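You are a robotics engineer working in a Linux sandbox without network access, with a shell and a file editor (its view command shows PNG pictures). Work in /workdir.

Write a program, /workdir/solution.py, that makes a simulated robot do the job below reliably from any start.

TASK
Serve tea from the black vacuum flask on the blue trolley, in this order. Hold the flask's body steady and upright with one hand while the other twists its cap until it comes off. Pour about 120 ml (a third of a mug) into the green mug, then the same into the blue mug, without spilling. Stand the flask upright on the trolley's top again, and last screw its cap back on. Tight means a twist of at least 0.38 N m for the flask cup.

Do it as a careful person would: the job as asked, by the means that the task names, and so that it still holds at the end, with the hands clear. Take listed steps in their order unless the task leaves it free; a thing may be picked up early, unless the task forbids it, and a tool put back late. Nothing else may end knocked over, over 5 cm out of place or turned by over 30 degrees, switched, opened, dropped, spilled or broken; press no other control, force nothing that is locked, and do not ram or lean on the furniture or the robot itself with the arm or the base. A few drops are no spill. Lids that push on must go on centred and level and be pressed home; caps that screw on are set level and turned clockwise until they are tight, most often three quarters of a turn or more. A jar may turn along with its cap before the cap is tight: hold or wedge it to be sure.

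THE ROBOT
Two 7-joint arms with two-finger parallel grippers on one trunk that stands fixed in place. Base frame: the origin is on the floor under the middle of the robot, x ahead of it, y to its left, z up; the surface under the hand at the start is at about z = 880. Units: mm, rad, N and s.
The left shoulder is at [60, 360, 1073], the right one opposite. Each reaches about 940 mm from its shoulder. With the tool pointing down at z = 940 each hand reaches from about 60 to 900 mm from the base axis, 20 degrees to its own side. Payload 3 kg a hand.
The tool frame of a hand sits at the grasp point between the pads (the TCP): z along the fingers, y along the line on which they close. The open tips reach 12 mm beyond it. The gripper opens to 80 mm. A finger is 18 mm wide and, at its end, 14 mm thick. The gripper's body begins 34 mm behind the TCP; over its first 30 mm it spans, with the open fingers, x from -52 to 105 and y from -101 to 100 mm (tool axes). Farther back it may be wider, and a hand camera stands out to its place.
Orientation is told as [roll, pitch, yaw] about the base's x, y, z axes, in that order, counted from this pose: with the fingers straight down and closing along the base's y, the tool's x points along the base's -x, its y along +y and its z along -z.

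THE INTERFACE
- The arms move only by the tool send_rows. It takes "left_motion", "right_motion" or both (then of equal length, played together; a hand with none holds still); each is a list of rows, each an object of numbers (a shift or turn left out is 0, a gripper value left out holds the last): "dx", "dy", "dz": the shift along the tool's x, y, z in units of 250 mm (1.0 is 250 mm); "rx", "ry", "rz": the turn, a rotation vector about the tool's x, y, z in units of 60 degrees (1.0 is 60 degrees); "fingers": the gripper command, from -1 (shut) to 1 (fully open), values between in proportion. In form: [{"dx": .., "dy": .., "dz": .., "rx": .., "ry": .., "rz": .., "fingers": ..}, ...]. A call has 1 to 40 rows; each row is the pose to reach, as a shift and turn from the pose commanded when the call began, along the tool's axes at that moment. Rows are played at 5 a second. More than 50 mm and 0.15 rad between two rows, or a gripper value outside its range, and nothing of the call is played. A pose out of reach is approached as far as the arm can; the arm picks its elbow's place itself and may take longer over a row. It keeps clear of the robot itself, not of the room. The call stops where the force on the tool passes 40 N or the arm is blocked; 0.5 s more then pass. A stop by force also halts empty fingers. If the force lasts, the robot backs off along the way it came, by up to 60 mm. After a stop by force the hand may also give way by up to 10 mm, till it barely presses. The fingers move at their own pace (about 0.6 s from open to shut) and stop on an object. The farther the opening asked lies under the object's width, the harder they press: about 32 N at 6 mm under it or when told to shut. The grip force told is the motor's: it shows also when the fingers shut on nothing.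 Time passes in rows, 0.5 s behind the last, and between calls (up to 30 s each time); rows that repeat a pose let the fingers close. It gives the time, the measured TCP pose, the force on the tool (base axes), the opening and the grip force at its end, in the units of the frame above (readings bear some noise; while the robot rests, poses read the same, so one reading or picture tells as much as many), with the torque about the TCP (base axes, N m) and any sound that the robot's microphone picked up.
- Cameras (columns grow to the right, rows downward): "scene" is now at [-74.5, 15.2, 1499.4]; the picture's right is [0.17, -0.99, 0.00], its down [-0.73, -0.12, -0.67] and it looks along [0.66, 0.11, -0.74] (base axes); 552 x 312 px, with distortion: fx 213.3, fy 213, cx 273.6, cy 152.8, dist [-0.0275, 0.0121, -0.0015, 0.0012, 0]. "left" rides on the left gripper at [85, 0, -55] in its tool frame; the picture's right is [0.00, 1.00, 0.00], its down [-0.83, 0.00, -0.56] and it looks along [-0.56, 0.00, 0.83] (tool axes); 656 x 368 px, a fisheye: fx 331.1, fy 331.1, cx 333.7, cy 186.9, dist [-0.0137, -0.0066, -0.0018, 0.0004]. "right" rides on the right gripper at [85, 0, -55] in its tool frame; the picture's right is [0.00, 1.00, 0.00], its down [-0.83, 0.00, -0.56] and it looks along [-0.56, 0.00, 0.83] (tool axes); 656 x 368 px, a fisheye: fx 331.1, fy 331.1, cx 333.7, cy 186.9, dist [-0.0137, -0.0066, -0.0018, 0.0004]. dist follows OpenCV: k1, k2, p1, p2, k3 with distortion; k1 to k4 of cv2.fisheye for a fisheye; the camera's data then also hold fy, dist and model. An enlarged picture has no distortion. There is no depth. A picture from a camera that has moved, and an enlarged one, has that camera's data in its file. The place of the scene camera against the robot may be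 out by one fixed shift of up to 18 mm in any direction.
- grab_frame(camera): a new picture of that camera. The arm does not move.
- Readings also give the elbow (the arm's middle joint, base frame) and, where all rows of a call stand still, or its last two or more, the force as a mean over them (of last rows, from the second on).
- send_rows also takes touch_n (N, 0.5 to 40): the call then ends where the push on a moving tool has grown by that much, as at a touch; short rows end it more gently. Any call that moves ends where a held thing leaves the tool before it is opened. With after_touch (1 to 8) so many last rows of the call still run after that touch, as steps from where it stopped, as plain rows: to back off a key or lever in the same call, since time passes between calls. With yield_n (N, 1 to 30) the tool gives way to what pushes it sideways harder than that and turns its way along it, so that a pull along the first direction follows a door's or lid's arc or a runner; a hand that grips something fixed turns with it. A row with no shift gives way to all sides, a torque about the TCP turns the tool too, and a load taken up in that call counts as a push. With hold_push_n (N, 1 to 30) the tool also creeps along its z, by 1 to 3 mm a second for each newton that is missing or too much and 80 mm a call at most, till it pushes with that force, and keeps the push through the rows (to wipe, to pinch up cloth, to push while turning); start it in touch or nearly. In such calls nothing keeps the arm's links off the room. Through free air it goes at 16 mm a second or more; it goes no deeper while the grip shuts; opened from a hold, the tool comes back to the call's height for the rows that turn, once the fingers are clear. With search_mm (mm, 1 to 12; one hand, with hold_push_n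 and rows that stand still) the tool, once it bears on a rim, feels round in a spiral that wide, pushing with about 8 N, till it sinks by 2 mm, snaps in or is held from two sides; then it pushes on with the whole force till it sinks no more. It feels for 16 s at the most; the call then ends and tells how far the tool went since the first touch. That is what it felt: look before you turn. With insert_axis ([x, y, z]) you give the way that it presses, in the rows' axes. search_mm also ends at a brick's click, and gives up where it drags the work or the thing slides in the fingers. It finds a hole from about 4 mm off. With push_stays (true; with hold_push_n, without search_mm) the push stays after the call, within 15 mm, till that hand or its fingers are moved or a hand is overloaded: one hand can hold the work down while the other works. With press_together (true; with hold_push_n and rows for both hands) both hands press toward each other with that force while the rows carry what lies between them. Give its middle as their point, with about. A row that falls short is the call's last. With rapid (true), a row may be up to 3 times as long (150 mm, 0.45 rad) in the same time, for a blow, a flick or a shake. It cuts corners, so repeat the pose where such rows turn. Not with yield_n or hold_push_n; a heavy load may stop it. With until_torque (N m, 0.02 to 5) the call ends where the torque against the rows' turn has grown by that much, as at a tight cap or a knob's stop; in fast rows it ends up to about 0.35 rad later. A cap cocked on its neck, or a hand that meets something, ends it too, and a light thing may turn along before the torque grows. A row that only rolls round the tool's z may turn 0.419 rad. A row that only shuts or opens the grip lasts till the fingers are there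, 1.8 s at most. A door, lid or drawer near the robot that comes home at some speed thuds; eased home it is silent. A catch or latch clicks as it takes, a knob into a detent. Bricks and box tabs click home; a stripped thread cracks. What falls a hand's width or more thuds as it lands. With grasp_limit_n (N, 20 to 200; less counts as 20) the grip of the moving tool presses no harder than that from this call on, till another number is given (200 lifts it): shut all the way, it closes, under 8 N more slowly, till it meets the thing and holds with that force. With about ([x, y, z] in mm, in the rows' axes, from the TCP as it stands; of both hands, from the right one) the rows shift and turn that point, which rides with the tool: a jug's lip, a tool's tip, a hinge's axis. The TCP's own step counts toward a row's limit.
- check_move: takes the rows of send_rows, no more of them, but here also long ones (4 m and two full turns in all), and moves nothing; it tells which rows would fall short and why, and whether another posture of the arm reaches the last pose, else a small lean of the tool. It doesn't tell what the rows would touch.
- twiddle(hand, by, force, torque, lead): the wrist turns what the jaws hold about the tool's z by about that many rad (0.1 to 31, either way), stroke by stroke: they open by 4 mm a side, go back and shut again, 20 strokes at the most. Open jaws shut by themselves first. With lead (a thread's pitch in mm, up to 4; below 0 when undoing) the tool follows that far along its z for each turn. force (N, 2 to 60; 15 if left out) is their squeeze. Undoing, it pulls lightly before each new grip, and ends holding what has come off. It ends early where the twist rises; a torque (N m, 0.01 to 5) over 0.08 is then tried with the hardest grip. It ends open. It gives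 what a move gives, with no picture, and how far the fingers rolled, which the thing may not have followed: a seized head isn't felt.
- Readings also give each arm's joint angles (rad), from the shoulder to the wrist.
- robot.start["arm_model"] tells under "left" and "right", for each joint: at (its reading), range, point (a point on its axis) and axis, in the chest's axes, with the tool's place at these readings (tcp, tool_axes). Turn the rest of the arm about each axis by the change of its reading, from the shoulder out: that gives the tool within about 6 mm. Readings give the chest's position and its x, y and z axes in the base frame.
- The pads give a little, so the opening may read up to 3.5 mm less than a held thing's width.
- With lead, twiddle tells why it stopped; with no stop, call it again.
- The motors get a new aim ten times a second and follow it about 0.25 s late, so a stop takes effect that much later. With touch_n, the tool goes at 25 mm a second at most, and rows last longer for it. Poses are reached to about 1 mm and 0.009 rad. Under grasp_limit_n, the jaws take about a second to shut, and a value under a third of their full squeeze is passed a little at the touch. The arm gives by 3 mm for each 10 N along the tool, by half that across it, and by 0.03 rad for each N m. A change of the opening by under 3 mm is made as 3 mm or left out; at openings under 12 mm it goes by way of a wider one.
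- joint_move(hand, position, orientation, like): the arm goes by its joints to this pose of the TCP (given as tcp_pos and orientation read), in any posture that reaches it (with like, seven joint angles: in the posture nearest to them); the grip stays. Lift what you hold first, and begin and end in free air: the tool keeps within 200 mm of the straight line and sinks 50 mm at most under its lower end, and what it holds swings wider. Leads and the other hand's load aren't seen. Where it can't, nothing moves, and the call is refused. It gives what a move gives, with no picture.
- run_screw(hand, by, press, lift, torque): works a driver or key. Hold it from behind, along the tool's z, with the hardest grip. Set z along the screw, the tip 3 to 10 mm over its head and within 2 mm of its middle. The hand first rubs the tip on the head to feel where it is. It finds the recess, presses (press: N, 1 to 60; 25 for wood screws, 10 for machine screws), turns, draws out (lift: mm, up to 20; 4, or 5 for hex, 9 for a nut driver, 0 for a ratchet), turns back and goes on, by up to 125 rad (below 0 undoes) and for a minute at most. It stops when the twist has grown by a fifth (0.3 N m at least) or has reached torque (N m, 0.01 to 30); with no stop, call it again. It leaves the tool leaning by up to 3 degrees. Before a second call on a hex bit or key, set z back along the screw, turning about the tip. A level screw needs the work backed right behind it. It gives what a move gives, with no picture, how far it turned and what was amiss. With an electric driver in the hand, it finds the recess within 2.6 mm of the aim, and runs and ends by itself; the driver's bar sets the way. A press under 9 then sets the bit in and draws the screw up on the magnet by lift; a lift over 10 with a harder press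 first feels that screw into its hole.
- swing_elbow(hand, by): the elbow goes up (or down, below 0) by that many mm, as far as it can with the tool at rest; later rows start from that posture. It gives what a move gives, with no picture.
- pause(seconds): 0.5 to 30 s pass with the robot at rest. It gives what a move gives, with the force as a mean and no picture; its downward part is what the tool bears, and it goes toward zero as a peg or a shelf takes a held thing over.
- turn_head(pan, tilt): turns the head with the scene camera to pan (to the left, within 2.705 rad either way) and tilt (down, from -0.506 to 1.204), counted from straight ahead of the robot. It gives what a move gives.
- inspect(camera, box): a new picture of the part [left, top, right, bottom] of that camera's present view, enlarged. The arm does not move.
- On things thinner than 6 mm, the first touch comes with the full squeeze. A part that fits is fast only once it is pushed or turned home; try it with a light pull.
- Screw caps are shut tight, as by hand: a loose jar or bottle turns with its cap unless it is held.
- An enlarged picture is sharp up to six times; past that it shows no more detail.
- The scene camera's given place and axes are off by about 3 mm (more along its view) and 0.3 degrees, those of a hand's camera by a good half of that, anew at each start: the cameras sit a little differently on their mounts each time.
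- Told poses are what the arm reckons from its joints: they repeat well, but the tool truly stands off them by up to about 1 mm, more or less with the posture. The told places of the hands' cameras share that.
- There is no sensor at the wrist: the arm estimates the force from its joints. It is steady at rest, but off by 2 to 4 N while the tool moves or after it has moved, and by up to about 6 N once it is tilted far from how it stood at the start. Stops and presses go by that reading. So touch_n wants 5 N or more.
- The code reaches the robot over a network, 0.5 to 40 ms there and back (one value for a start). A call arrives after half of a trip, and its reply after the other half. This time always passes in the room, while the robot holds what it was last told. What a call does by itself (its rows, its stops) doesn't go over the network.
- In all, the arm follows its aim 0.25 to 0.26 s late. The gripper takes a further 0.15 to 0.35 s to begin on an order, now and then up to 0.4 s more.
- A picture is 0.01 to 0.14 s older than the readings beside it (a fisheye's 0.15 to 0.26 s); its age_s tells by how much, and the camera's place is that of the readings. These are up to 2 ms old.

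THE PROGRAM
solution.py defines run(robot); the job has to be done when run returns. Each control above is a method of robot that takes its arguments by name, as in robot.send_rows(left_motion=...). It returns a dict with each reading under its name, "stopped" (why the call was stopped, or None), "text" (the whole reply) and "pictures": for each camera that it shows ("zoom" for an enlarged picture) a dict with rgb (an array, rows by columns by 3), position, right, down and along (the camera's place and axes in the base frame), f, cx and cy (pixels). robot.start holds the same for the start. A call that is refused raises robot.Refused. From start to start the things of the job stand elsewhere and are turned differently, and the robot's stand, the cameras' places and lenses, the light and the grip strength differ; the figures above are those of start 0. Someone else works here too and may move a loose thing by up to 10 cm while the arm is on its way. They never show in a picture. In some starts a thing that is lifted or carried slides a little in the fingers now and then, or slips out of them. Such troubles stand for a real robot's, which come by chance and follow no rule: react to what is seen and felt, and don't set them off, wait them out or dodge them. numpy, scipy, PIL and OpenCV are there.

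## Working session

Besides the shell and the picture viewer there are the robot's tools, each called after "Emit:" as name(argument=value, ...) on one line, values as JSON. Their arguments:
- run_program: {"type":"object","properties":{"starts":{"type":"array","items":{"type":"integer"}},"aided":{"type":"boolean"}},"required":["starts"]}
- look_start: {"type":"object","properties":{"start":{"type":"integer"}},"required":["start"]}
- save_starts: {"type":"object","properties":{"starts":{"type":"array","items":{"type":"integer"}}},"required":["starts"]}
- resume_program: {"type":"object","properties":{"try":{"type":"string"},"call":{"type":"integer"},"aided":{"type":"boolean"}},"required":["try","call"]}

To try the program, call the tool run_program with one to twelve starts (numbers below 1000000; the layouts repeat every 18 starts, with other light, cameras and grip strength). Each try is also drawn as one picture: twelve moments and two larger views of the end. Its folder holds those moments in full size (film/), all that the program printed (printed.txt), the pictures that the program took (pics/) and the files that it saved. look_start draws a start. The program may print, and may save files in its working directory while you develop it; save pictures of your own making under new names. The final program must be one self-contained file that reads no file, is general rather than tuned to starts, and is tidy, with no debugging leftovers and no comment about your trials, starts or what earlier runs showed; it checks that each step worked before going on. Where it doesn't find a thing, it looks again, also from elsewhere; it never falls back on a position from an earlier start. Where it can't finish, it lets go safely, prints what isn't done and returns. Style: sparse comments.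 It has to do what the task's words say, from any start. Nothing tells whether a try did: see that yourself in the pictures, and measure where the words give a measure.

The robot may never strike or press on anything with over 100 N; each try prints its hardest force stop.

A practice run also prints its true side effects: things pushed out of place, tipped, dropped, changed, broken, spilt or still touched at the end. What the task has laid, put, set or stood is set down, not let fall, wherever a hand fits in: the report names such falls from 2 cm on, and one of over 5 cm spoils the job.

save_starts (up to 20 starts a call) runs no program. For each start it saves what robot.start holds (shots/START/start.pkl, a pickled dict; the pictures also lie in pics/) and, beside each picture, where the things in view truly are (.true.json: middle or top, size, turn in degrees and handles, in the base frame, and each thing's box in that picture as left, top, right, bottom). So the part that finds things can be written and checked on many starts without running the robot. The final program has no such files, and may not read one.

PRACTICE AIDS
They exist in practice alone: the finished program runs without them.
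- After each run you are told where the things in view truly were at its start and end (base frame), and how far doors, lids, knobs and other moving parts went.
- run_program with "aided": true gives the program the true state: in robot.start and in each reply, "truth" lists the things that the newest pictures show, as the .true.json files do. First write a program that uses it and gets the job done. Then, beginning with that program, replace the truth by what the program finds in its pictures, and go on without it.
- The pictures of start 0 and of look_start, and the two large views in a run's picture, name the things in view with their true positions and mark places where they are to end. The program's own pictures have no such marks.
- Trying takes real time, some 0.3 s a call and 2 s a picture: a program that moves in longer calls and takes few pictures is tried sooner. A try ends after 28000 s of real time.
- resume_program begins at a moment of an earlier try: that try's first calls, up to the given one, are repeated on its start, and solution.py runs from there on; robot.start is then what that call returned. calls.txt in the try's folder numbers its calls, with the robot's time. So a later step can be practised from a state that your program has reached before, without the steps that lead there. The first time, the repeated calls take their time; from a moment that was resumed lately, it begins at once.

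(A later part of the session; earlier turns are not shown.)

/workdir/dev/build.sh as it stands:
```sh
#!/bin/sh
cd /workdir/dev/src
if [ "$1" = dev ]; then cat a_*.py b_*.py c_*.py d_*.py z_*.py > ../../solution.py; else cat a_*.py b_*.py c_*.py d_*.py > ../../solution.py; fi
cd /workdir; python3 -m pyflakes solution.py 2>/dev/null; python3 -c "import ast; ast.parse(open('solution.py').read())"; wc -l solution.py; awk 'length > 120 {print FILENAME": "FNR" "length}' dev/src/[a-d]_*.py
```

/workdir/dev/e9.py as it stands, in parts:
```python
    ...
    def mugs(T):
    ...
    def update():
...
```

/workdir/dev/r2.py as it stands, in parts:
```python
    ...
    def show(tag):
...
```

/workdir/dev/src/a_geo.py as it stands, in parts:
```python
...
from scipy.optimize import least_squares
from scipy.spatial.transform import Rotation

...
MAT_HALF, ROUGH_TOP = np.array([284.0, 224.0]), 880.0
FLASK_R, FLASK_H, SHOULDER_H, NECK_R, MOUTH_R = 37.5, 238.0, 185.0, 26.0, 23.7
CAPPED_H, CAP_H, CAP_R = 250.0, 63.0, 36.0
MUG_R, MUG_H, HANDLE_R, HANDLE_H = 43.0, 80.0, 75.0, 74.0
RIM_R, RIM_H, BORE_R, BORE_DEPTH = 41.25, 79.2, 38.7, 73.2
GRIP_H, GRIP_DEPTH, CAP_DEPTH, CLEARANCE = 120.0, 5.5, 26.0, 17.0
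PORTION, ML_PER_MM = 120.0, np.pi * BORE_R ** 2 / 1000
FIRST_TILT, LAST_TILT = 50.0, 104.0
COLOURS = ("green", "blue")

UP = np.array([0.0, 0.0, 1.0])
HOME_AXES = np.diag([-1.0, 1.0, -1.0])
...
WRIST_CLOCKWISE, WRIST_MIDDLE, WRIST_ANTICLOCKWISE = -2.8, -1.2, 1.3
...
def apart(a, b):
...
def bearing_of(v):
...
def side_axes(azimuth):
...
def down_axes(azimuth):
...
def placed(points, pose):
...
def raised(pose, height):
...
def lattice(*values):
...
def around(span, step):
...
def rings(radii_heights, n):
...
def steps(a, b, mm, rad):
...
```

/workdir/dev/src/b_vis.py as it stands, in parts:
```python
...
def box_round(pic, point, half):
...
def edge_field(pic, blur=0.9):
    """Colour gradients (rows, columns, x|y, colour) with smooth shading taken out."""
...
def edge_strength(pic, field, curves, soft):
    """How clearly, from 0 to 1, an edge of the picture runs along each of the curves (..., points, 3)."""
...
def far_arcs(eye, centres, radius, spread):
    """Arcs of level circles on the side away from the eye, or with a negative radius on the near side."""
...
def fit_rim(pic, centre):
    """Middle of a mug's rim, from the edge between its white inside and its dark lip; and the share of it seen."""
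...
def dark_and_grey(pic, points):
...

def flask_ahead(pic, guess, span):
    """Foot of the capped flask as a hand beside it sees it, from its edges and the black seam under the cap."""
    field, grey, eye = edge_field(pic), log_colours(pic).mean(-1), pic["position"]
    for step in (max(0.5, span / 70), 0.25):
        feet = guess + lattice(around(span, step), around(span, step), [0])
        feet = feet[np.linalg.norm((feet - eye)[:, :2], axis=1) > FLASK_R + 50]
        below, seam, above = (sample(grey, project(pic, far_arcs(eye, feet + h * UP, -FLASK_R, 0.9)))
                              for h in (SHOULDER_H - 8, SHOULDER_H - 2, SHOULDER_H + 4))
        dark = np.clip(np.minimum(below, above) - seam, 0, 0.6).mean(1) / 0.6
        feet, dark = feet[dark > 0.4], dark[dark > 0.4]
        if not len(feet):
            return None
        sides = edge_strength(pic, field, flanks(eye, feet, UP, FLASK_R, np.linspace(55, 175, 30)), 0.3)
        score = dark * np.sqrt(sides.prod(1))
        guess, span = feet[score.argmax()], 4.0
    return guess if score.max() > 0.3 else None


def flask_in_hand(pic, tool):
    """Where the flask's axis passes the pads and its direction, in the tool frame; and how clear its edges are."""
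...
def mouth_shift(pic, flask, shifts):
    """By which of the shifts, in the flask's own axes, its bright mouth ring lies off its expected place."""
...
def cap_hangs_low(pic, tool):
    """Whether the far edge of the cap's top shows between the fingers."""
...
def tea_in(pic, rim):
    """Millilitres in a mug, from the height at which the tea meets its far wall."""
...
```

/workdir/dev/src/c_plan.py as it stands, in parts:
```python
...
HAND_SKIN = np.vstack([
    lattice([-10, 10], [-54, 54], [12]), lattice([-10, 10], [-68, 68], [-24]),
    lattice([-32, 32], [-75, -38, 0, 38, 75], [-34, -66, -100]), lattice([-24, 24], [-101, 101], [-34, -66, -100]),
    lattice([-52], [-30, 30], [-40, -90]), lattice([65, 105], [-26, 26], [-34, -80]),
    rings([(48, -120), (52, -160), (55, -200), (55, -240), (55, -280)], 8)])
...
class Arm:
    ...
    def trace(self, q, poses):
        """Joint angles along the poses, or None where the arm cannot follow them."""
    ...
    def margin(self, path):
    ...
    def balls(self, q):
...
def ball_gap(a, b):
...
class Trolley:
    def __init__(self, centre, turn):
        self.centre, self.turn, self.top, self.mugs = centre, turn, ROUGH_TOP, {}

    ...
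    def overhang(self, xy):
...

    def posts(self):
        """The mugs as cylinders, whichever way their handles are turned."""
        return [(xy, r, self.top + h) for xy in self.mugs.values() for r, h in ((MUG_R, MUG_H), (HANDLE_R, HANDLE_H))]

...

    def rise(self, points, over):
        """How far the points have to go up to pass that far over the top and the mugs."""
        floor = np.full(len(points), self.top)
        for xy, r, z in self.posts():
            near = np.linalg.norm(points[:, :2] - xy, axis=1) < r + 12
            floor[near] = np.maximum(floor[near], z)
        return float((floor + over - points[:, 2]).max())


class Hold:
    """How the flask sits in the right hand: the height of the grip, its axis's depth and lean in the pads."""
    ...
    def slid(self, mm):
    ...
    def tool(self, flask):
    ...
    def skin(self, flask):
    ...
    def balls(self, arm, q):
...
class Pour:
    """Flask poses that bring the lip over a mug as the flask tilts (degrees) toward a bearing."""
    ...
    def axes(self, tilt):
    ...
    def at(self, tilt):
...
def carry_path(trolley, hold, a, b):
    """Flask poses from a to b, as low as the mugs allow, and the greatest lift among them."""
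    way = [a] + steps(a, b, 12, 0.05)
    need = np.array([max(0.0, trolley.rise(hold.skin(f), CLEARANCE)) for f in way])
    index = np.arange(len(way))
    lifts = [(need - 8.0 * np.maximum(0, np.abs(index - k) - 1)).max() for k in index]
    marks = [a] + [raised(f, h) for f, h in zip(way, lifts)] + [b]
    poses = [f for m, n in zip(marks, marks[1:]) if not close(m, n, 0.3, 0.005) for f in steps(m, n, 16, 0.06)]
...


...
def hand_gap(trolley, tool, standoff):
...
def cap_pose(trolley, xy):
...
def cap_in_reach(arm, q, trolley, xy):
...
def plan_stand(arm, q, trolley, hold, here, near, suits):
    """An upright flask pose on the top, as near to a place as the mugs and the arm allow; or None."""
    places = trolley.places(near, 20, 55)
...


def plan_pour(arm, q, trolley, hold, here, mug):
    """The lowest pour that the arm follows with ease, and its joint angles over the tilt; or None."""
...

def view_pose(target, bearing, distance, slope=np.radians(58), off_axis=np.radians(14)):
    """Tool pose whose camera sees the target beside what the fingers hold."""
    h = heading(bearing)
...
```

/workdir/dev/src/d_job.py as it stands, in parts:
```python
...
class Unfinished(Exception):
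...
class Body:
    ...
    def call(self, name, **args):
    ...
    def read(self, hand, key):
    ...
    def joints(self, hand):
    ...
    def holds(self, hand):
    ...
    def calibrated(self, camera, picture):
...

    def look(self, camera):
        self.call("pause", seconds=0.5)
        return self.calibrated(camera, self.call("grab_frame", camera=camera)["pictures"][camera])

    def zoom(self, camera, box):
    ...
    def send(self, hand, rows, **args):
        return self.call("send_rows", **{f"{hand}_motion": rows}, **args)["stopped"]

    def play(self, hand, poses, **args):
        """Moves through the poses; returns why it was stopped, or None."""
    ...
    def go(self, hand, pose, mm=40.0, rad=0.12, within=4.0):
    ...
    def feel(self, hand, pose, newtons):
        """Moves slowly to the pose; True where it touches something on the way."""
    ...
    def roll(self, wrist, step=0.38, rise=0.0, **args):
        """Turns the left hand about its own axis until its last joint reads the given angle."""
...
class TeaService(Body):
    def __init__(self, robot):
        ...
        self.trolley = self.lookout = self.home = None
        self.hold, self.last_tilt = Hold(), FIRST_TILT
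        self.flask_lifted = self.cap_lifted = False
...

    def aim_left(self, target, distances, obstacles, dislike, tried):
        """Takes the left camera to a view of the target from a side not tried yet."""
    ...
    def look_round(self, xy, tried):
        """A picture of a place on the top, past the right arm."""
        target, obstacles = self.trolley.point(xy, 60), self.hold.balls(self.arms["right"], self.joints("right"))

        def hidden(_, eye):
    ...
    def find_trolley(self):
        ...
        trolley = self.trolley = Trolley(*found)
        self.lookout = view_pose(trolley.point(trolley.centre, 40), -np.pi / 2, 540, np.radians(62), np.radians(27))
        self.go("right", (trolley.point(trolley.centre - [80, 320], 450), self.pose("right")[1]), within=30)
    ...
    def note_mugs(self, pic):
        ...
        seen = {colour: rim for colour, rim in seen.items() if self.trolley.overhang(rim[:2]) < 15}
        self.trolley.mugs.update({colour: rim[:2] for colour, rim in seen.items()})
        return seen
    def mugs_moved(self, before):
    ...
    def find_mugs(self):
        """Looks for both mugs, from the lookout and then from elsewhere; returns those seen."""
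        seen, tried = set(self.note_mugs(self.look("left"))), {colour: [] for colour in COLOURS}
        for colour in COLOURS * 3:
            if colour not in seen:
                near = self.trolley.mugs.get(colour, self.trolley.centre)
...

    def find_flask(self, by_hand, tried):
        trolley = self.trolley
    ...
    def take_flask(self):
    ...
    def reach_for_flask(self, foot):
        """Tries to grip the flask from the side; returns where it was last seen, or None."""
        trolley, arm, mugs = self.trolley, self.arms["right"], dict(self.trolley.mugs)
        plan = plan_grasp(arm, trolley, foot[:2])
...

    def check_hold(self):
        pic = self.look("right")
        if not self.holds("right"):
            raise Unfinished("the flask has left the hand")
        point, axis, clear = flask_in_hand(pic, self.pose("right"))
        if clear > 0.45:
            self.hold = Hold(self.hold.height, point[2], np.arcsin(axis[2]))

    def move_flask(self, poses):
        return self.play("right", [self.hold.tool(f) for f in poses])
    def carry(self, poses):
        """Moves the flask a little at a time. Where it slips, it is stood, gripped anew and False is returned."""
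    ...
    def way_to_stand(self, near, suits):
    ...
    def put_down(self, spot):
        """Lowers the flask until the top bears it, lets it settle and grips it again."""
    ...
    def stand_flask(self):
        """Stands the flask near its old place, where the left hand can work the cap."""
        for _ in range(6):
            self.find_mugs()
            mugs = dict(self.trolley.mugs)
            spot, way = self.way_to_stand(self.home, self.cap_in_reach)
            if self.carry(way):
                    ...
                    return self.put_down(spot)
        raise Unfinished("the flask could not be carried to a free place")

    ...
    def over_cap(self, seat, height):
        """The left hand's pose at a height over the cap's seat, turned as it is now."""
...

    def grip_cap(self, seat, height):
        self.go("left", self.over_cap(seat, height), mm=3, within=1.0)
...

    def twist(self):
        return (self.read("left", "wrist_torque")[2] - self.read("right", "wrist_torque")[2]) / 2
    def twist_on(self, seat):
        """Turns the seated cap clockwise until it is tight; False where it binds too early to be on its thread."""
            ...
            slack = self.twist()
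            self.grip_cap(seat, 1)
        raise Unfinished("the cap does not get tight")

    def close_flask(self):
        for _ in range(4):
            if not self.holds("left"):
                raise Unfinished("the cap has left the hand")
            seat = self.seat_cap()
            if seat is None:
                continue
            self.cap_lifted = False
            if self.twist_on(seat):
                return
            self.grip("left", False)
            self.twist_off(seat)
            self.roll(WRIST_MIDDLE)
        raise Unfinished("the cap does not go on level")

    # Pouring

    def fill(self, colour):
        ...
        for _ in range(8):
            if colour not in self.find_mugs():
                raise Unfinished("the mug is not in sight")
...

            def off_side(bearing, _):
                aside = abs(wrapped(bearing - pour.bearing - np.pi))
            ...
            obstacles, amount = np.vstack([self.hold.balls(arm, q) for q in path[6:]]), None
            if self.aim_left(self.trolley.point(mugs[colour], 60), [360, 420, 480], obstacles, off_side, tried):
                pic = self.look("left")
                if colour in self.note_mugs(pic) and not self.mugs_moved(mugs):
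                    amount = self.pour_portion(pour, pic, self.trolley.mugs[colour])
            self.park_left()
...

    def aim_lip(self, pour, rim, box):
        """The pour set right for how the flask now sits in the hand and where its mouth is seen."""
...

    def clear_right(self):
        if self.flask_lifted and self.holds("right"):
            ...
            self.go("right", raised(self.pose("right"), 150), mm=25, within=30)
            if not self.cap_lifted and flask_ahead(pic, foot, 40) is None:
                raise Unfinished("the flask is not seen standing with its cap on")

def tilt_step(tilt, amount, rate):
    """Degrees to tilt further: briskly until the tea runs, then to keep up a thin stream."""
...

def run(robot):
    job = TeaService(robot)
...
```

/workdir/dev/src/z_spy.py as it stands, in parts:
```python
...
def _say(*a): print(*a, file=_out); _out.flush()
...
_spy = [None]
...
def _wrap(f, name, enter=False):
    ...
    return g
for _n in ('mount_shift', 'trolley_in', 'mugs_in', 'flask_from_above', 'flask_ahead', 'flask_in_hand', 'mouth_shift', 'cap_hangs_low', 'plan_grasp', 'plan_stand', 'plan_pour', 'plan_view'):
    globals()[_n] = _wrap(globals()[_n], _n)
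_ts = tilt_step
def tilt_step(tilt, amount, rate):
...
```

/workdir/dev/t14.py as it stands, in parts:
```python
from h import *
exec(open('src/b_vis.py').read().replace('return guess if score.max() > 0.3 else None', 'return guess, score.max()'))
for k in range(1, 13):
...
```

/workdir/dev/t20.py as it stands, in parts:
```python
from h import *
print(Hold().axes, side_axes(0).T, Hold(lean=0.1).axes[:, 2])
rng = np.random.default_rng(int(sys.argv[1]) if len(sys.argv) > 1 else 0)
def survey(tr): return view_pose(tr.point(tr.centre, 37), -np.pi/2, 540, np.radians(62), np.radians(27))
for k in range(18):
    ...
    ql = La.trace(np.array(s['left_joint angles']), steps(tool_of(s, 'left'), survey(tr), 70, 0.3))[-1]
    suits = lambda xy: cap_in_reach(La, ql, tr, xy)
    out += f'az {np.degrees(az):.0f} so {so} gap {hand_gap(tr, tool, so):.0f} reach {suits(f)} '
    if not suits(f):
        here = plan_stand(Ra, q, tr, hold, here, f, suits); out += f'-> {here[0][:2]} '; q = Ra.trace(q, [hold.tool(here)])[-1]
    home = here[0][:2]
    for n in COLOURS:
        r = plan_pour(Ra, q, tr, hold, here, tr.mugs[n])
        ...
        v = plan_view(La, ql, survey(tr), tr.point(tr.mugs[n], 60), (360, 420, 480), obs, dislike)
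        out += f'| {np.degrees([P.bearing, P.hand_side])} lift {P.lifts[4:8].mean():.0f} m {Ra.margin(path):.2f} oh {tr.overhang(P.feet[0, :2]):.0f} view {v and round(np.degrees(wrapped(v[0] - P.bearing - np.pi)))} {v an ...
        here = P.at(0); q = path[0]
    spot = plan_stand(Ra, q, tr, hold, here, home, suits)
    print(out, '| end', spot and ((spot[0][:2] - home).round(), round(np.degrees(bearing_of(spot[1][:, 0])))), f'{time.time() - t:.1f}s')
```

```bash
cd /workdir/dev; cp -r src src_v1; cd src; python3 - <<'E'
def sub(f, a, b, n=1):
    s = open(f).read(); assert s.count(a) == n, (f, a, s.count(a)); open(f, 'w').write(s.replace(a, b))
def between(f, a, b, new):
    s = open(f).read(); i = s.index(a); j = s.index(b, i) if b else len(s); open(f, 'w').write(s[:i] + new + s[j:])

sub('a_geo.py', 'CAPPED_H, CAP_H, CAP_R = 250.0, 63.0, 36.0', 'CAPPED_H, CAP_H, CAP_R, CAP_RIM_R = 250.0, 63.0, 36.0, 38.5')
sub('a_geo.py', 'COLOURS = ("green", "blue")\n', '''COLOURS = ("green", "blue")
POSTS = {"cap": [(CAP_RIM_R, CAP_H)], **dict.fromkeys(COLOURS, [(MUG_R, MUG_H), (HANDLE_R, HANDLE_H)])}
''')

sub('b_vis.py', '''def flask_ahead(pic, guess, span):''', '''def cap_in(pic, feet):
    """Which of the feet the cap stands on, by the edges of its crown and its rim; or None."""
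    field, eye = edge_field(pic, 1.4), pic["position"]
    for _ in range(2):
        feet = feet[dark_and_grey(pic, feet[:, None] + rings([(26, CAP_H), (26, 0)], 6)) > 0.9]
        if not len(feet):
            return None
        crown = edge_strength(pic, field, far_arcs(eye, feet + (CAP_H - 5) * UP, CAP_R - 2.5, 1.7), 0.04)
        rim = edge_strength(pic, field, far_arcs(eye, feet, -CAP_RIM_R, 1.3), 0.04)
        score = (2 * crown + rim) / 3
        best = feet[score.argmax()]
        feet = best + lattice(around(4, 0.5), around(4, 0.5), [0])
    return best if score.max() > 0.5 else None


def flask_ahead(pic, guess, span):''')

sub('c_plan.py', 'self.centre, self.turn, self.top, self.mugs = centre, turn, ROUGH_TOP, {}', 'self.centre, self.turn, self.top, self.things = centre, turn, ROUGH_TOP, {}')
between('c_plan.py', '    def posts(self):', '    def rise(self', '''    def posts(self, but=None):
        """The things on the top as cylinders; a mug's handle may be turned any way."""
        return [(xy, r, self.top + h) for name, xy in self.things.items() if name != but for r, h in POSTS[name]]

    def gap(self, points, but=None):
        return min(np.maximum(np.linalg.norm(points[:, :2] - xy, axis=1) - r, points[:, 2] - z).min()
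                   for xy, r, z in self.posts(but))

''')
sub('c_plan.py', 'to pass that far over the top and the mugs.', 'to pass that far over the top and the things on it.')
sub('c_plan.py', 'as low as the mugs allow', 'as low as the things on the top allow')
sub('c_plan.py', 'as near to a place as the mugs and the arm allow', 'as near to a place as the other things and the arm allow')
sub('c_plan.py', 'off_axis=np.radians(14)', 'off_axis=np.radians(21)')
sub('c_plan.py', '"""Tool pose whose camera sees the target beside what the fingers hold."""', '"""Tool pose whose camera sees the target clear of the fingers."""')
sub('c_plan.py', '''def view_pose(''', '''def swept_in_serving(arm, q, trolley, hold, home):
    """Points that the flask and the right hand will pass low over the top."""
    poses = [home]
    for colour in COLOURS:
        plan = plan_pour(arm, q, trolley, hold, poses[-1], trolley.things[colour])
        if plan:
            pour, q = plan[0], plan[1][0]
            poses += carry_path(trolley, hold, poses[-1], pour.at(0))[0] + pour.between(LAST_TILT, 0, 8)
    poses += carry_path(trolley, hold, poses[-1], home)[0]
    points = np.vstack([hold.skin(f) for f in poses])
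    return points[points[:, 2] < trolley.top + CAP_H + CLEARANCE]


def plan_cap_grip(arm, q, trolley, xy, obstacles, room):
    """The left hand's pose round the cap where it stands on the top, with that much room; or None."""
    highest, best = -np.inf, None
    for azimuth in np.radians(np.arange(-45, 211, 15)):
        pose = trolley.point(xy, CAP_H - CAP_DEPTH), down_axes(azimuth)
        gap = trolley.gap(placed(HAND_SKIN, pose), but="cap")
        path = arm.trace(q, [raised(pose, h) for h in (280, 140, 0)]) if gap > room else None
        if arm.margin(path) > 0.1 + room / 100:
            gap = min(gap, ball_gap(np.vstack([arm.balls(j) for j in path]), obstacles))
            score = min(gap, 50) / 25 + 3 * min(arm.margin(path), 0.5) - 0.2 * abs(azimuth - 1)
            if gap > room and score > highest:
                highest, best = score, pose
    return best


def plan_cap_place(arm, q, trolley, flask, swept, obstacles):
    """The left hand's pose for setting the cap down: near the flask, but out of its way and far from the edges."""
    places = trolley.places(flask, 20, 50)
    distances, in_the_way = np.linalg.norm(places - flask, axis=1), KDTree(swept[:, :2]).query(places)[0]
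    costs = distances + 8 * np.maximum(0, 75 - in_the_way) + 1.5 * np.maximum(0, 110 + trolley.overhang(places))
    for room in (25, 5):
        for k in np.argsort(costs):
            if distances[k] > CAP_TO_FLASK and trolley.gap(trolley.point(places[k])[None]) > CAP_RIM_R + room:
                pose = plan_cap_grip(arm, q, trolley, places[k], obstacles, room)
                if pose:
                    return pose
    return None


def view_pose(''')
sub('a_geo.py', 'from scipy.spatial.transform', 'from scipy.spatial import KDTree\nfrom scipy.spatial.transform')
sub('a_geo.py', 'GRIP_H, GRIP_DEPTH, CAP_DEPTH, CLEARANCE = 120.0, 5.5, 26.0, 17.0', 'GRIP_H, GRIP_DEPTH, CAP_DEPTH, CLEARANCE, CAP_TO_FLASK = 120.0, 5.5, 26.0, 17.0, 165.0')

D = 'd_job.py'
sub(D, '''        return self.call("send_rows", **{f"{hand}_motion": rows}, **args)["stopped"]
''', '''        stopped = self.call("send_rows", **{f"{hand}_motion": rows}, **args)["stopped"]
        if stopped and "left the tool" in stopped:
            self.call("pause", seconds=1)
        return stopped
''')
sub(D, '''    def look(self, camera):
        self.call("pause", seconds=0.5)
        return self.calibrated(camera, self.call("grab_frame", camera=camera)["pictures"][camera])
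''', '''    def grab(self, camera):
        return self.calibrated(camera, self.call("grab_frame", camera=camera)["pictures"][camera])

    def look(self, camera):
        self.call("pause", seconds=0.5)
        return self.grab(camera)
''')
between(D, '        self.hold, self.last_tilt = Hold(), FIRST_TILT', '    def aim_left(', '''        self.hold, self.last_tilt = Hold(), None
        self.flask_lifted, self.cap_loose = False, False

    def flask(self):
        return self.hold.flask(self.pose("right"))

    def right_side(self):
        """The right arm and the flask, as obstacles to the left arm."""
        return self.hold.balls(self.arms["right"], self.joints("right"))

    def suits_flask(self, xy):
        cap = self.trolley.things.get("cap")
        return ((cap is None or apart(xy, cap) > CAP_TO_FLASK - 15)
                and cap_in_reach(self.arms["left"], self.joints("left"), self.trolley, xy))

    def park_left(self):
        self.go("left", self.lookout, within=60)

''')
sub(D, '''        target, obstacles = self.trolley.point(xy, 60), self.hold.balls(self.arms["right"], self.joints("right"))
''', '''        target, obstacles = self.trolley.point(xy, 60), self.right_side()
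''')
sub(D, '''view_pose(trolley.point(trolley.centre, 40), -np.pi / 2, 540, np.radians(62), np.radians(27))''', '''view_pose(trolley.point(trolley.centre - [45, 0], 40), -np.pi / 2, 540, 1.08, 0.47)''')
between(D, '        self.trolley.mugs.update(', '    def find_flask(', '''        self.trolley.things.update({colour: rim[:2] for colour, rim in seen.items()})
        return seen

    def note_cap(self, pic):
        """Looks for the cap where it was last, then all over the top; True where it is seen."""
        trolley = self.trolley
        places = trolley.places(trolley.things["cap"], 3, 15)
        for colour in COLOURS:
            places = places[np.linalg.norm(places - trolley.things[colour], axis=1) > MUG_R + CAP_R - 5]
        feet = np.c_[places, np.full(len(places), trolley.top)]
        for foot in (cap_in(pic, some) for some in (feet[:60], feet)):
            if foot is not None:
                trolley.things["cap"] = foot[:2]
                return True
        return False

    def note_things(self):
        pic = self.look("left")
        seen = set(self.note_mugs(pic))
        return seen | {"cap"} if "cap" in self.trolley.things and self.note_cap(pic) else seen

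    def moved_since(self, before):
        return any(apart(self.trolley.things[name], xy) > 10 for name, xy in before.items())

    def find_things(self):
        """Looks over the top from the lookout, and from elsewhere for a mug that is not seen; returns what is seen."""
        seen, tried = self.note_things(), {colour: [] for colour in COLOURS}
        for colour in COLOURS * 3:
            if colour not in seen:
                near = self.trolley.things.get(colour, self.trolley.centre)
                seen |= set(self.note_mugs(self.look_round(near, tried[colour])))
        if any(tried.values()):
            self.park_left()
        if not all(colour in self.trolley.things for colour in COLOURS):
            raise Unfinished("a mug is not in sight")
        return seen

''')
sub(D, 'trolley, arm, mugs = self.trolley, self.arms["right"], dict(self.trolley.mugs)', 'trolley, arm, things = self.trolley, self.arms["right"], dict(self.trolley.things)')
sub(D, '''        self.note_mugs(self.look("left"))
        if not self.mugs_moved(mugs):
            self.go("right", entry, mm=25)''', '''        self.note_things()
        if not self.moved_since(things):
            self.go("right", entry, mm=25)''')
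between(D, '    def check_hold(self):', '    def move_flask(', '''    def check_hold(self):
        point, axis, clear = flask_in_hand(self.grab("right"), self.pose("right"))
        if not self.holds("right"):
            raise Unfinished("the flask has left the hand")
        lean = np.arcsin(axis[2])
        if clear > 0.45 and (abs(point[2] - self.hold.depth) > 1.5 or abs(lean - self.hold.lean) > 0.02):
            self.hold = Hold(self.hold.height, point[2], lean)

''')
between(D, '            self.find_mugs()\n            mugs = dict(self.trolley.mugs)\n            spot, way', '        raise Unfinished("the flask could not be carried', '''            self.find_things()
            things = dict(self.trolley.things)
            spot, way = self.way_to_stand(self.home, self.suits_flask)
            if self.carry(way):
                self.note_things()
                if not self.moved_since(things):
                    return self.put_down(spot)
''')
between(D, '    def grip_cap(self, seat, height):', '    def twist(self):', '''    def grip_on_neck(self, seat, height):
        """Opens the fingers, brings them round the cap on the neck and shuts them; True where the cap is there."""
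        if self.read("left", "opening") < 78:
            self.grip("left", False)
        if self.feel("left", self.over_cap(seat, height), 10):
            self.send("left", [{"dz": -6 / 250}])
        self.grip("left", True)
        return self.holds("left")

    def carry_cap(self, poses):
        """Moves the cap through the poses; False where it has slipped out."""
        for pose in poses:
            self.play("left", steps(self.pose("left"), pose, 25, 0.12))
            if not self.holds("left"):
                return False
            self.go("left", pose, within=8)
        return True

    def lift_cap(self, rest, height):
        """Lifts the gripped cap off its rest. Where it slides in the fingers it is put back and False is returned."""
        self.play("left", steps(self.pose("left"), self.over_cap(rest, height), 8, 0.05))
        low = cap_hangs_low(self.look("left"), self.pose("left"))
        if low and self.holds("left"):
            self.feel("left", self.over_cap(rest, 0), 6)
        return self.holds("left") and not low

    def open_flask(self):
        self.find_trolley()
        self.find_things()
        self.take_flask()
        if not self.suits_flask(self.home):
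            self.stand_flask()
        place = self.place_for_cap()
        seat = cap_pose(self.trolley, self.flask()[0][:2])
        self.go("left", raised(seat, 80))
        self.go("left", raised(seat, 48), within=1.5)
        if self.feel("left", seat, 10):
            raise Unfinished("the fingers do not pass the cap")
        self.twist_off(seat)
        self.set_cap_down(place)
        self.park_left()

    def twist_off(self, seat):
        """Unscrews the cap, with open fingers round it to begin with, and lifts it clear of the neck."""
        for stroke in range(8):
            self.roll(WRIST_CLOCKWISE)
            if not self.grip_on_neck(seat, 3 if stroke else 0):
                raise Unfinished("the cap is not between the fingers")
            self.roll(WRIST_CLOCKWISE + 0.3, step=0.05)
            self.roll(WRIST_ANTICLOCKWISE, step=0.3, rise=2.4, until_torque=0.5)
            if not self.holds("right"):
                raise Unfinished("the flask has left the hand")
            before = self.pose("left")[0][2]
            self.send("left", [{"dz": -2.5 / 250}, {"dz": -5 / 250}])
            if self.pose("left")[0][2] - before > 3:
                return self.lift_off_neck(seat)
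            self.send("left", [{"dz": 5 / 250}])
            self.grip("left", False)
        raise Unfinished("the cap does not come off")

    def lift_off_neck(self, seat):
        """Lifts the loose cap; where it slips it is taken again, unless it has fallen off the flask."""
        self.cap_loose = True
        for _ in range(4):
            if self.lift_cap(seat, 80):
                break
            if not self.grip_on_neck(seat, 4):
                self.grip("left", False)
                self.go("left", self.over_cap(seat, 80), mm=15)
                break
        else:
            self.cap_loose = False
            raise Unfinished("the cap keeps slipping")
        self.roll(WRIST_MIDDLE)

    def place_for_cap(self):
        trolley, flask = self.trolley, self.flask()
        swept = swept_in_serving(self.arms["right"], self.joints("right"), trolley, self.hold, flask)
        place = plan_cap_place(self.arms["left"], self.joints("left"), trolley, flask[0][:2], swept, self.right_side())
        if place is None:
            raise Unfinished("there is no free place for the cap")
        return place

    def set_cap_down(self, place):
        over = raised(place, CAPPED_H - CAP_H + 80)
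        if self.holds("left") and self.carry_cap([over, raised(place, 35)]):
            self.feel("left", raised(place, -6), 6)
        self.trolley.things["cap"] = place[0][:2]
        self.grip("left", False)
        self.go("left", self.over_cap(self.pose("left"), 40), mm=10, within=15)
        self.leave_top()

    def leave_top(self):
        p, R = self.pose("left")
        self.go("left", (np.r_[p[:2], max(p[2], ROUGH_TOP + 315)], R), mm=25, within=30)

    def take_cap(self):
        """Picks the cap up from the top and lifts it over the flask's height."""
        trolley, tried = self.trolley, []
        for attempt in range(6):
            if attempt:
                self.note_cap(self.look_round(trolley.things["cap"] if attempt % 2 else trolley.centre, tried))
                self.park_left()
            grip = plan_cap_grip(self.arms["left"], self.joints("left"), trolley, trolley.things["cap"],
                                 self.right_side(), 3)
            if grip is None:
                continue
            self.go("left", raised(grip, 280))
            self.go("left", raised(grip, 115), mm=30)
            seen = "cap" in self.note_things()
            if (seen or attempt > 1) and apart(trolley.things["cap"], grip[0][:2]) < 10:
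                grip = np.r_[trolley.things["cap"], grip[0][2]], grip[1]
                self.go("left", raised(grip, 48), mm=20, within=1.5)
                if not self.feel("left", grip, 10):
                    self.grip("left", True)
                    if self.holds("left") and self.lift_cap(grip, 60) and self.carry_cap([raised(grip, 277)]):
                        return
                self.grip("left", False)
            self.leave_top()
        raise Unfinished("the cap was not found or could not be gripped")

    def seat_cap(self, seat):
        """Lowers the held cap over the neck, feeling round where it bears on the lip; True where it sits level."""
        def high():
            return self.pose("left")[0][2] > seat[0][2] + 16
        if not self.carry_cap([raised(seat, 90)]):
            return False
        self.roll(WRIST_ANTICLOCKWISE)
        self.play("left", [self.over_cap(seat, 78)])
        self.feel("left", self.over_cap(seat, -8), 12)
        if high() and self.holds("left"):
            self.send("left", [{}] * 5, hold_push_n=8, search_mm=7)
        if self.grip_on_neck(seat, 4) and not high():
            return True
        self.lift_off_neck(seat)
        return False

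''')
sub(D, '''            self.grip_cap(seat, 1)
        raise Unfinished("the cap does not get tight")''', '''            if not self.grip_on_neck(seat, 1):
                break
        raise Unfinished("the cap does not get tight")''')
between(D, '    def close_flask(self):', '    # Pouring', '''    def close_flask(self):
        for _ in range(5):
            if not self.holds("left"):
                self.grip("left", False)
                self.take_cap()
            seat = cap_pose(self.trolley, self.flask()[0][:2])
            if self.seat_cap(seat):
                self.cap_loose = False
                if self.twist_on(seat):
                    return
                self.grip("left", False)
                self.twist_off(seat)
        raise Unfinished("the cap does not go on level")

''')
between(D, '            if colour not in self.find_mugs():', '            def off_side(', '''            if colour not in self.find_things():
                raise Unfinished("the mug is not in sight")
            self.check_hold()
            things = dict(self.trolley.things)
            plan = plan_pour(arm, self.joints("right"), self.trolley, self.hold, self.flask(), things[colour])
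            if plan is None:
                raise Unfinished("the mug is out of reach")
            pour, path = plan
            if not self.carry(carry_path(self.trolley, self.hold, self.flask(), pour.at(0))[0]):
                continue
            self.note_things()
            if self.moved_since(things) or not self.carry(pour.between(0, FIRST_TILT, 3.6)):
                continue

''')
sub(D, 'self.trolley.point(mugs[colour], 60)', 'self.trolley.point(things[colour], 60)')
sub(D, '''                if colour in self.note_mugs(pic) and not self.mugs_moved(mugs):
                    amount = self.pour_portion(pour, pic, self.trolley.mugs[colour])''', '''                if colour in self.note_mugs(pic) and not self.moved_since(things):
                    amount = self.pour_portion(pour, pic, self.trolley.things[colour])''')
between(D, '    def aim_lip(', '    def clear_right(', '''    def aim_lip(self, pour, rim, pic):
        """The pour set right for how the flask now sits in the hand and where its mouth is seen."""
        self.check_hold()
        shift = mouth_shift(pic, self.flask(), lattice(around(3, 1), around(3, 1), around(30, 0.5)))
        if shift is not None and abs(shift[2]) > 5:
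            self.hold = self.hold.slid(-shift[2])
        return Pour(self.trolley, self.hold, rim[:2], pour.bearing, pour.hand_side)

    def pour_portion(self, pour, pic, mug):
        """Pours from the first tilt and back to it; returns what is in the mug, or None where it was lost from view."""
        box = box_round(pic, self.trolley.point(mug, 75), 85)
        pic = self.zoom("left", box)
        rim, share = fit_rim(pic, self.trolley.point(mug, RIM_H))
        amount, tilt = tea_in(pic, rim) if share > 0.6 else None, FIRST_TILT
        for _ in range(3):
            if amount is None or amount > PORTION - 14 or self.last_tilt == LAST_TILT:
                break
            pour, self.last_tilt = self.let_run(pour, rim, box, tilt, amount)
            tilt = max(FIRST_TILT, self.last_tilt - 12)
            self.move_flask(pour.between(self.last_tilt, tilt, 4))
            self.call("pause", seconds=1)
            amount = tea_if_in_place(self.zoom("left", box), rim)
        self.move_flask(pour.between(tilt, FIRST_TILT, 3))
        return amount

    def let_run(self, pour, rim, box, tilt, amount):
        """Tilts on until the mug has nearly its portion; returns the pour as last aimed and the tilt reached."""
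        slow_from = 74 if self.last_tilt is None else self.last_tilt - 4
        then, step, dry, running = self.now["t"] - 1, 0.0, 0, False
        while tilt < LAST_TILT:
            pic = self.zoom("left", box)
            seen = tea_if_in_place(pic, rim)
            if seen is None:
                break
            rate = max(0.0, seen - amount) / max(0.3, self.now["t"] - then)
            amount, then, running = max(amount, seen), self.now["t"], running or rate > 0
            if amount + 0.35 * rate > PORTION - 12:
                break
            if rate < 3 and dry % 4 == 0:
                pour = self.aim_lip(pour, rim, pic)
            dry = dry + 1 if rate < 3 else 1
            step = stream_step(amount, rate, step) if running else float(np.clip((slow_from - tilt) / 2, 1, 4))
            tilt = min(LAST_TILT, tilt + step)
            if self.move_flask([pour.at(tilt)]):
                break
        return pour, tilt

    # The end

    def clear_left(self):
        if self.cap_loose and self.holds("left"):
            self.leave_top()
            self.set_cap_down(self.place_for_cap())
        self.grip("left", False)
        self.go("left", self.over_cap(self.pose("left"), 40), mm=10, within=30)
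        self.leave_top()

''')
sub(D, 'if not self.cap_lifted and flask_ahead', 'if not self.cap_loose and flask_ahead')
between(D, 'def tilt_step(', 'def run(robot)', '''def stream_step(amount, rate, last_step):
    """Degrees to tilt further to keep up a thin stream; near the end each step is given time to show."""
    if amount > PORTION - 35 and last_step > 0.25:
        return 0.0
    wanted = np.clip((PORTION - amount) / 4, 6, 14)
    return float(np.clip((wanted - rate) / 16 + wanted / 30, 0, 1))


''')
open('b_vis.py', 'a').write('''

def tea_if_in_place(pic, rim):
    seen, share = fit_rim(pic, rim)
    return tea_in(pic, rim) if share > 0.35 and apart(seen[:2], rim[:2]) < 6 else None
''')
sub('c_plan.py', '''def view_pose(''', '''def view_pose(''')
Z = 'z_spy.py'
between(Z, '_ts = tilt_step', '_fm = ', '''_ts = stream_step
def stream_step(amount, rate, last):
    s = _ts(amount, rate, last); R = Rotation.from_euler('xyz', _spy[0].log[-1]['right_orientation']).as_matrix() @ HOME_AXES
    _say(f'   #{_spy[0].n} t={_spy[0].t} tilt {np.degrees(np.arccos(-R[2, 0])):.1f} ml {amount:.0f} rate {rate:.0f} step {s:.2f}'); return s
for _n in ('find_trolley', 'take_flask', 'reach_for_flask', 'close_on_flask', 'carry', 'put_down', 'stand_nearby', 'stand_flask', 'twist_off', 'seat_cap', 'twist_on', 'fill', 'pour_portion', 'let_run', 'clear_left', 'clear_right', 'set_cap_down', 'take_cap', 'lift_off_neck', 'lift_cap', 'grip_on_neck'):
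    setattr(TeaService, _n, _wrap(getattr(TeaService, _n), _n, True))
''')
sub(Z, "'plan_pour', 'plan_view'):", "'plan_pour', 'plan_view', 'cap_in', 'plan_cap_place'):")
E
grep -n "\.mugs\|find_mugs\|mugs_moved\|cap_lifted\|cap_in_reach" *.py; cd ..; ./build.sh dev
python3 - <<'E'
s = open('t20.py').read()
s = s.replace('tr.mugs', 'tr.things').replace("tr.point(tr.centre, 37), -np.pi/2, 540, np.radians(62), np.radians(27)", "tr.point(tr.centre - [45, 0], 40), -np.pi/2, 540, 1.08, 0.47")
s = s.replace("suits = lambda xy: cap_in_reach(La, ql, tr, xy)", "suits = lambda xy: ('cap' not in tr.things or apart(xy, tr.things['cap']) > CAP_TO_FLASK - 15) and cap_in_reach(La, ql, tr, xy)")
s = s.replace("    home = here[0][:2]\n", """    home = here[0][:2]; t1 = time.time()
    sw = swept_in_serving(Ra, q, tr, hold, here); cp = plan_cap_place(La, ql, tr, home, sw, hold.balls(Ra, q))
    if cp is None: print(out, 'NO CAP PLACE'); continue
    tr.things['cap'] = cp[0][:2]
    out += f'CAP d {apart(cp[0][:2], home):.0f} sw {KDTree(sw[:, :2]).query(cp[0][:2])[0]:.0f} edge {-tr.overhang(cp[0][:2]):.0f} az {np.degrees(bearing_of(cp[1][:, 0])):.0f} {time.time() - t1:.1f}s '
""")
s = s.replace("    print(out, '| end'", "    q = Ra.trace(q, steps(hold.tool(here), hold.tool(spot), 60, 0.25))[-1]; out += f' pick {plan_cap_grip(La, ql, tr, cp[0][:2], hold.balls(Ra, q), 3) is not None}'\n    print(out, '| end'")
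s = s.replace(" m {Ra.margin(path):.2f} oh {tr.overhang(P.feet[0, :2]):.0f}", " up {carry_path(tr, hold, here, P.at(0))[1]:.0f}").replace(" {v and round(v[1][0][2])}", "").replace("so {so} gap {hand_gap(tr, tool, so):.0f} reach {suits(f)} ", "")
s = s.replace("print(Hold().axes, side_axes(0).T, Hold(lean=0.1).axes[:, 2])\n", "")
open('t20.py', 'w').write(s)
E
time python3 t20.py
```

```text
c_plan.py:196:def cap_in_reach(arm, q, trolley, xy):
d_job.py:117:                and cap_in_reach(self.arms["left"], self.joints("left"), self.trolley, xy))
1421 solution.py
0 [475. -66.] az 90  NO CAP PLACE
1 [463. -77.] az 90 CAP d 209 sw 66 edge 221 az -30 6.4s | [80. 45.] lift 9 up 17 view 40 | [40. 45.] lift 9 up 0 view 40  pick True | end (array([0., 0.]), 90) 7.7s
2 [377. -89.] az 90 CAP d 180 sw 142 edge 63 az 120 1.1s | [150. -30.] lift 9 up 92 view -40 | [150. -30.] lift 9 up 0 view -40  pick True | end (array([-40.,   0.]), 90) 2.7s
3 [ 480. -142.] az 90 CAP d 297 sw 82 edge 116 az 30 1.2s | [90. 45.] lift 9 up 17 view 40 | [20. 45.] lift 9 up 0 view 80  pick True | end (array([ 0., 20.]), 90) 2.8s
4 [ 350. -212.] az 115 CAP d 316 sw 89 edge 156 az 15 1.1s | [80. 45.] lift 9 up 17 view 40 | [20. 45.] lift 9 up 0 view 60  pick True | end (array([ 0., 40.]), 90) 2.6s
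5 [ 396. -183.] az 105 CAP d 410 sw 148 edge 87 az 135 1.0s | [70. 45.] lift 9 up 17 view 40 | [10. 45.] lift 9 up 0 view 100  pick True | end (array([40.,  0.]), 90) 2.6s
6 [ 451. -213.] az 90 CAP d 297 sw 207 edge 197 az 60 0.6s | [50. 60.] lift 9 up 17 view 40 | [10. 75.] lift 9 up 0 view 90  pick True | end (array([-40.,  40.]), 90) 1.7s
7 [623. -39.] az 90 CAP d 184 sw 108 edge 63 az 180 6.2s | [70. 45.] lift 9 up 17 view 40 | [100. -45.] lift 9 up 0 view -30  pick True | end (array([0., 0.]), 90) 8.2s
8 [ 435. -159.] az 95 CAP d 288 sw 173 edge 203 az 0 3.5s | [60. 45.] lift 9 up 17 view 40 | [80. 30.] lift 10 up 0 view -30  pick True | end (array([0., 0.]), 90) 5.3s
9 [432. -56.] az 95 CAP d 181 sw 78 edge 80 az 60 1.0s | [30. 45.] lift 9 up 17 view 40 | [10. 45.] lift 9 up 0 view 100  pick True | end (array([0., 0.]), 90) 2.4s
10 [ 538. -221.] az 90 -> [ 518. -181.] CAP d 244 sw 79 edge 62 az -165 1.2s | [60. 45.] lift 9 up 17 view 40 | [30. 45.] lift 9 up 0 view 50  pick True | end (array([0., 0.]), 90) 2.7s
11 [ 337. -176.] az 120 CAP d 484 sw 89 edge 130 az -15 2.1s | [70. 45.] lift 9 up 17 view 40 | [120. -45.] lift 9 up 0 view -40  pick True | end (array([40., 40.]), 90) 3.8s
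12 [ 501. -172.] az 90 CAP d 361 sw 143 edge 76 az 45 2.3s | [50. 45.] lift 9 up 17 view 40 | [ 90. -45.] lift 9 up 0 view 70  pick True | end (array([0., 0.]), 90) 4.9s
13 [ 556. -123.] az 90 CAP d 200 sw 79 edge 177 az -30 1.2s | [90. 45.] lift 9 up 17 view 40 | [100. -45.] lift 9 up 0 view 40  pick True | end (array([0., 0.]), 90) 2.7s
14 [ 504. -115.] az 90 CAP d 256 sw 165 edge 69 az 135 2.7s | [60. 45.] lift 9 up 17 view 40 | [30. 45.] lift 9 up 0 view 50  pick True | end (array([0., 0.]), 90) 4.1s
15 [ 467. -102.] az 90 CAP d 243 sw 206 edge 61 az 135 0.9s | [60. 45.] lift 9 up 17 view 40 | [30. 45.] lift 9 up 0 view 50  pick True | end (array([  0., -20.]), 90) 2.2s
16 [ 538. -232.] az 90 -> [ 498. -192.] CAP d 283 sw 79 edge 66 az 45 5.8s | [90. 45.] lift 9 up 17 view 40 | [30. 45.] lift 9 up 0 view 40  pick True | end (array([0., 0.]), 90) 7.4s
17 [481. -98.] az 90 CAP d 213 sw 87 edge 192 az 0 1.3s | [70. 45.] lift 9 up 17 view 40 | [100. -45.] lift 9 up 0 view 40  pick True | end (array([0., 0.]), 90) 2.9s
real	1m29.810s
user	1m29.704s
sys	0m0.104s
```

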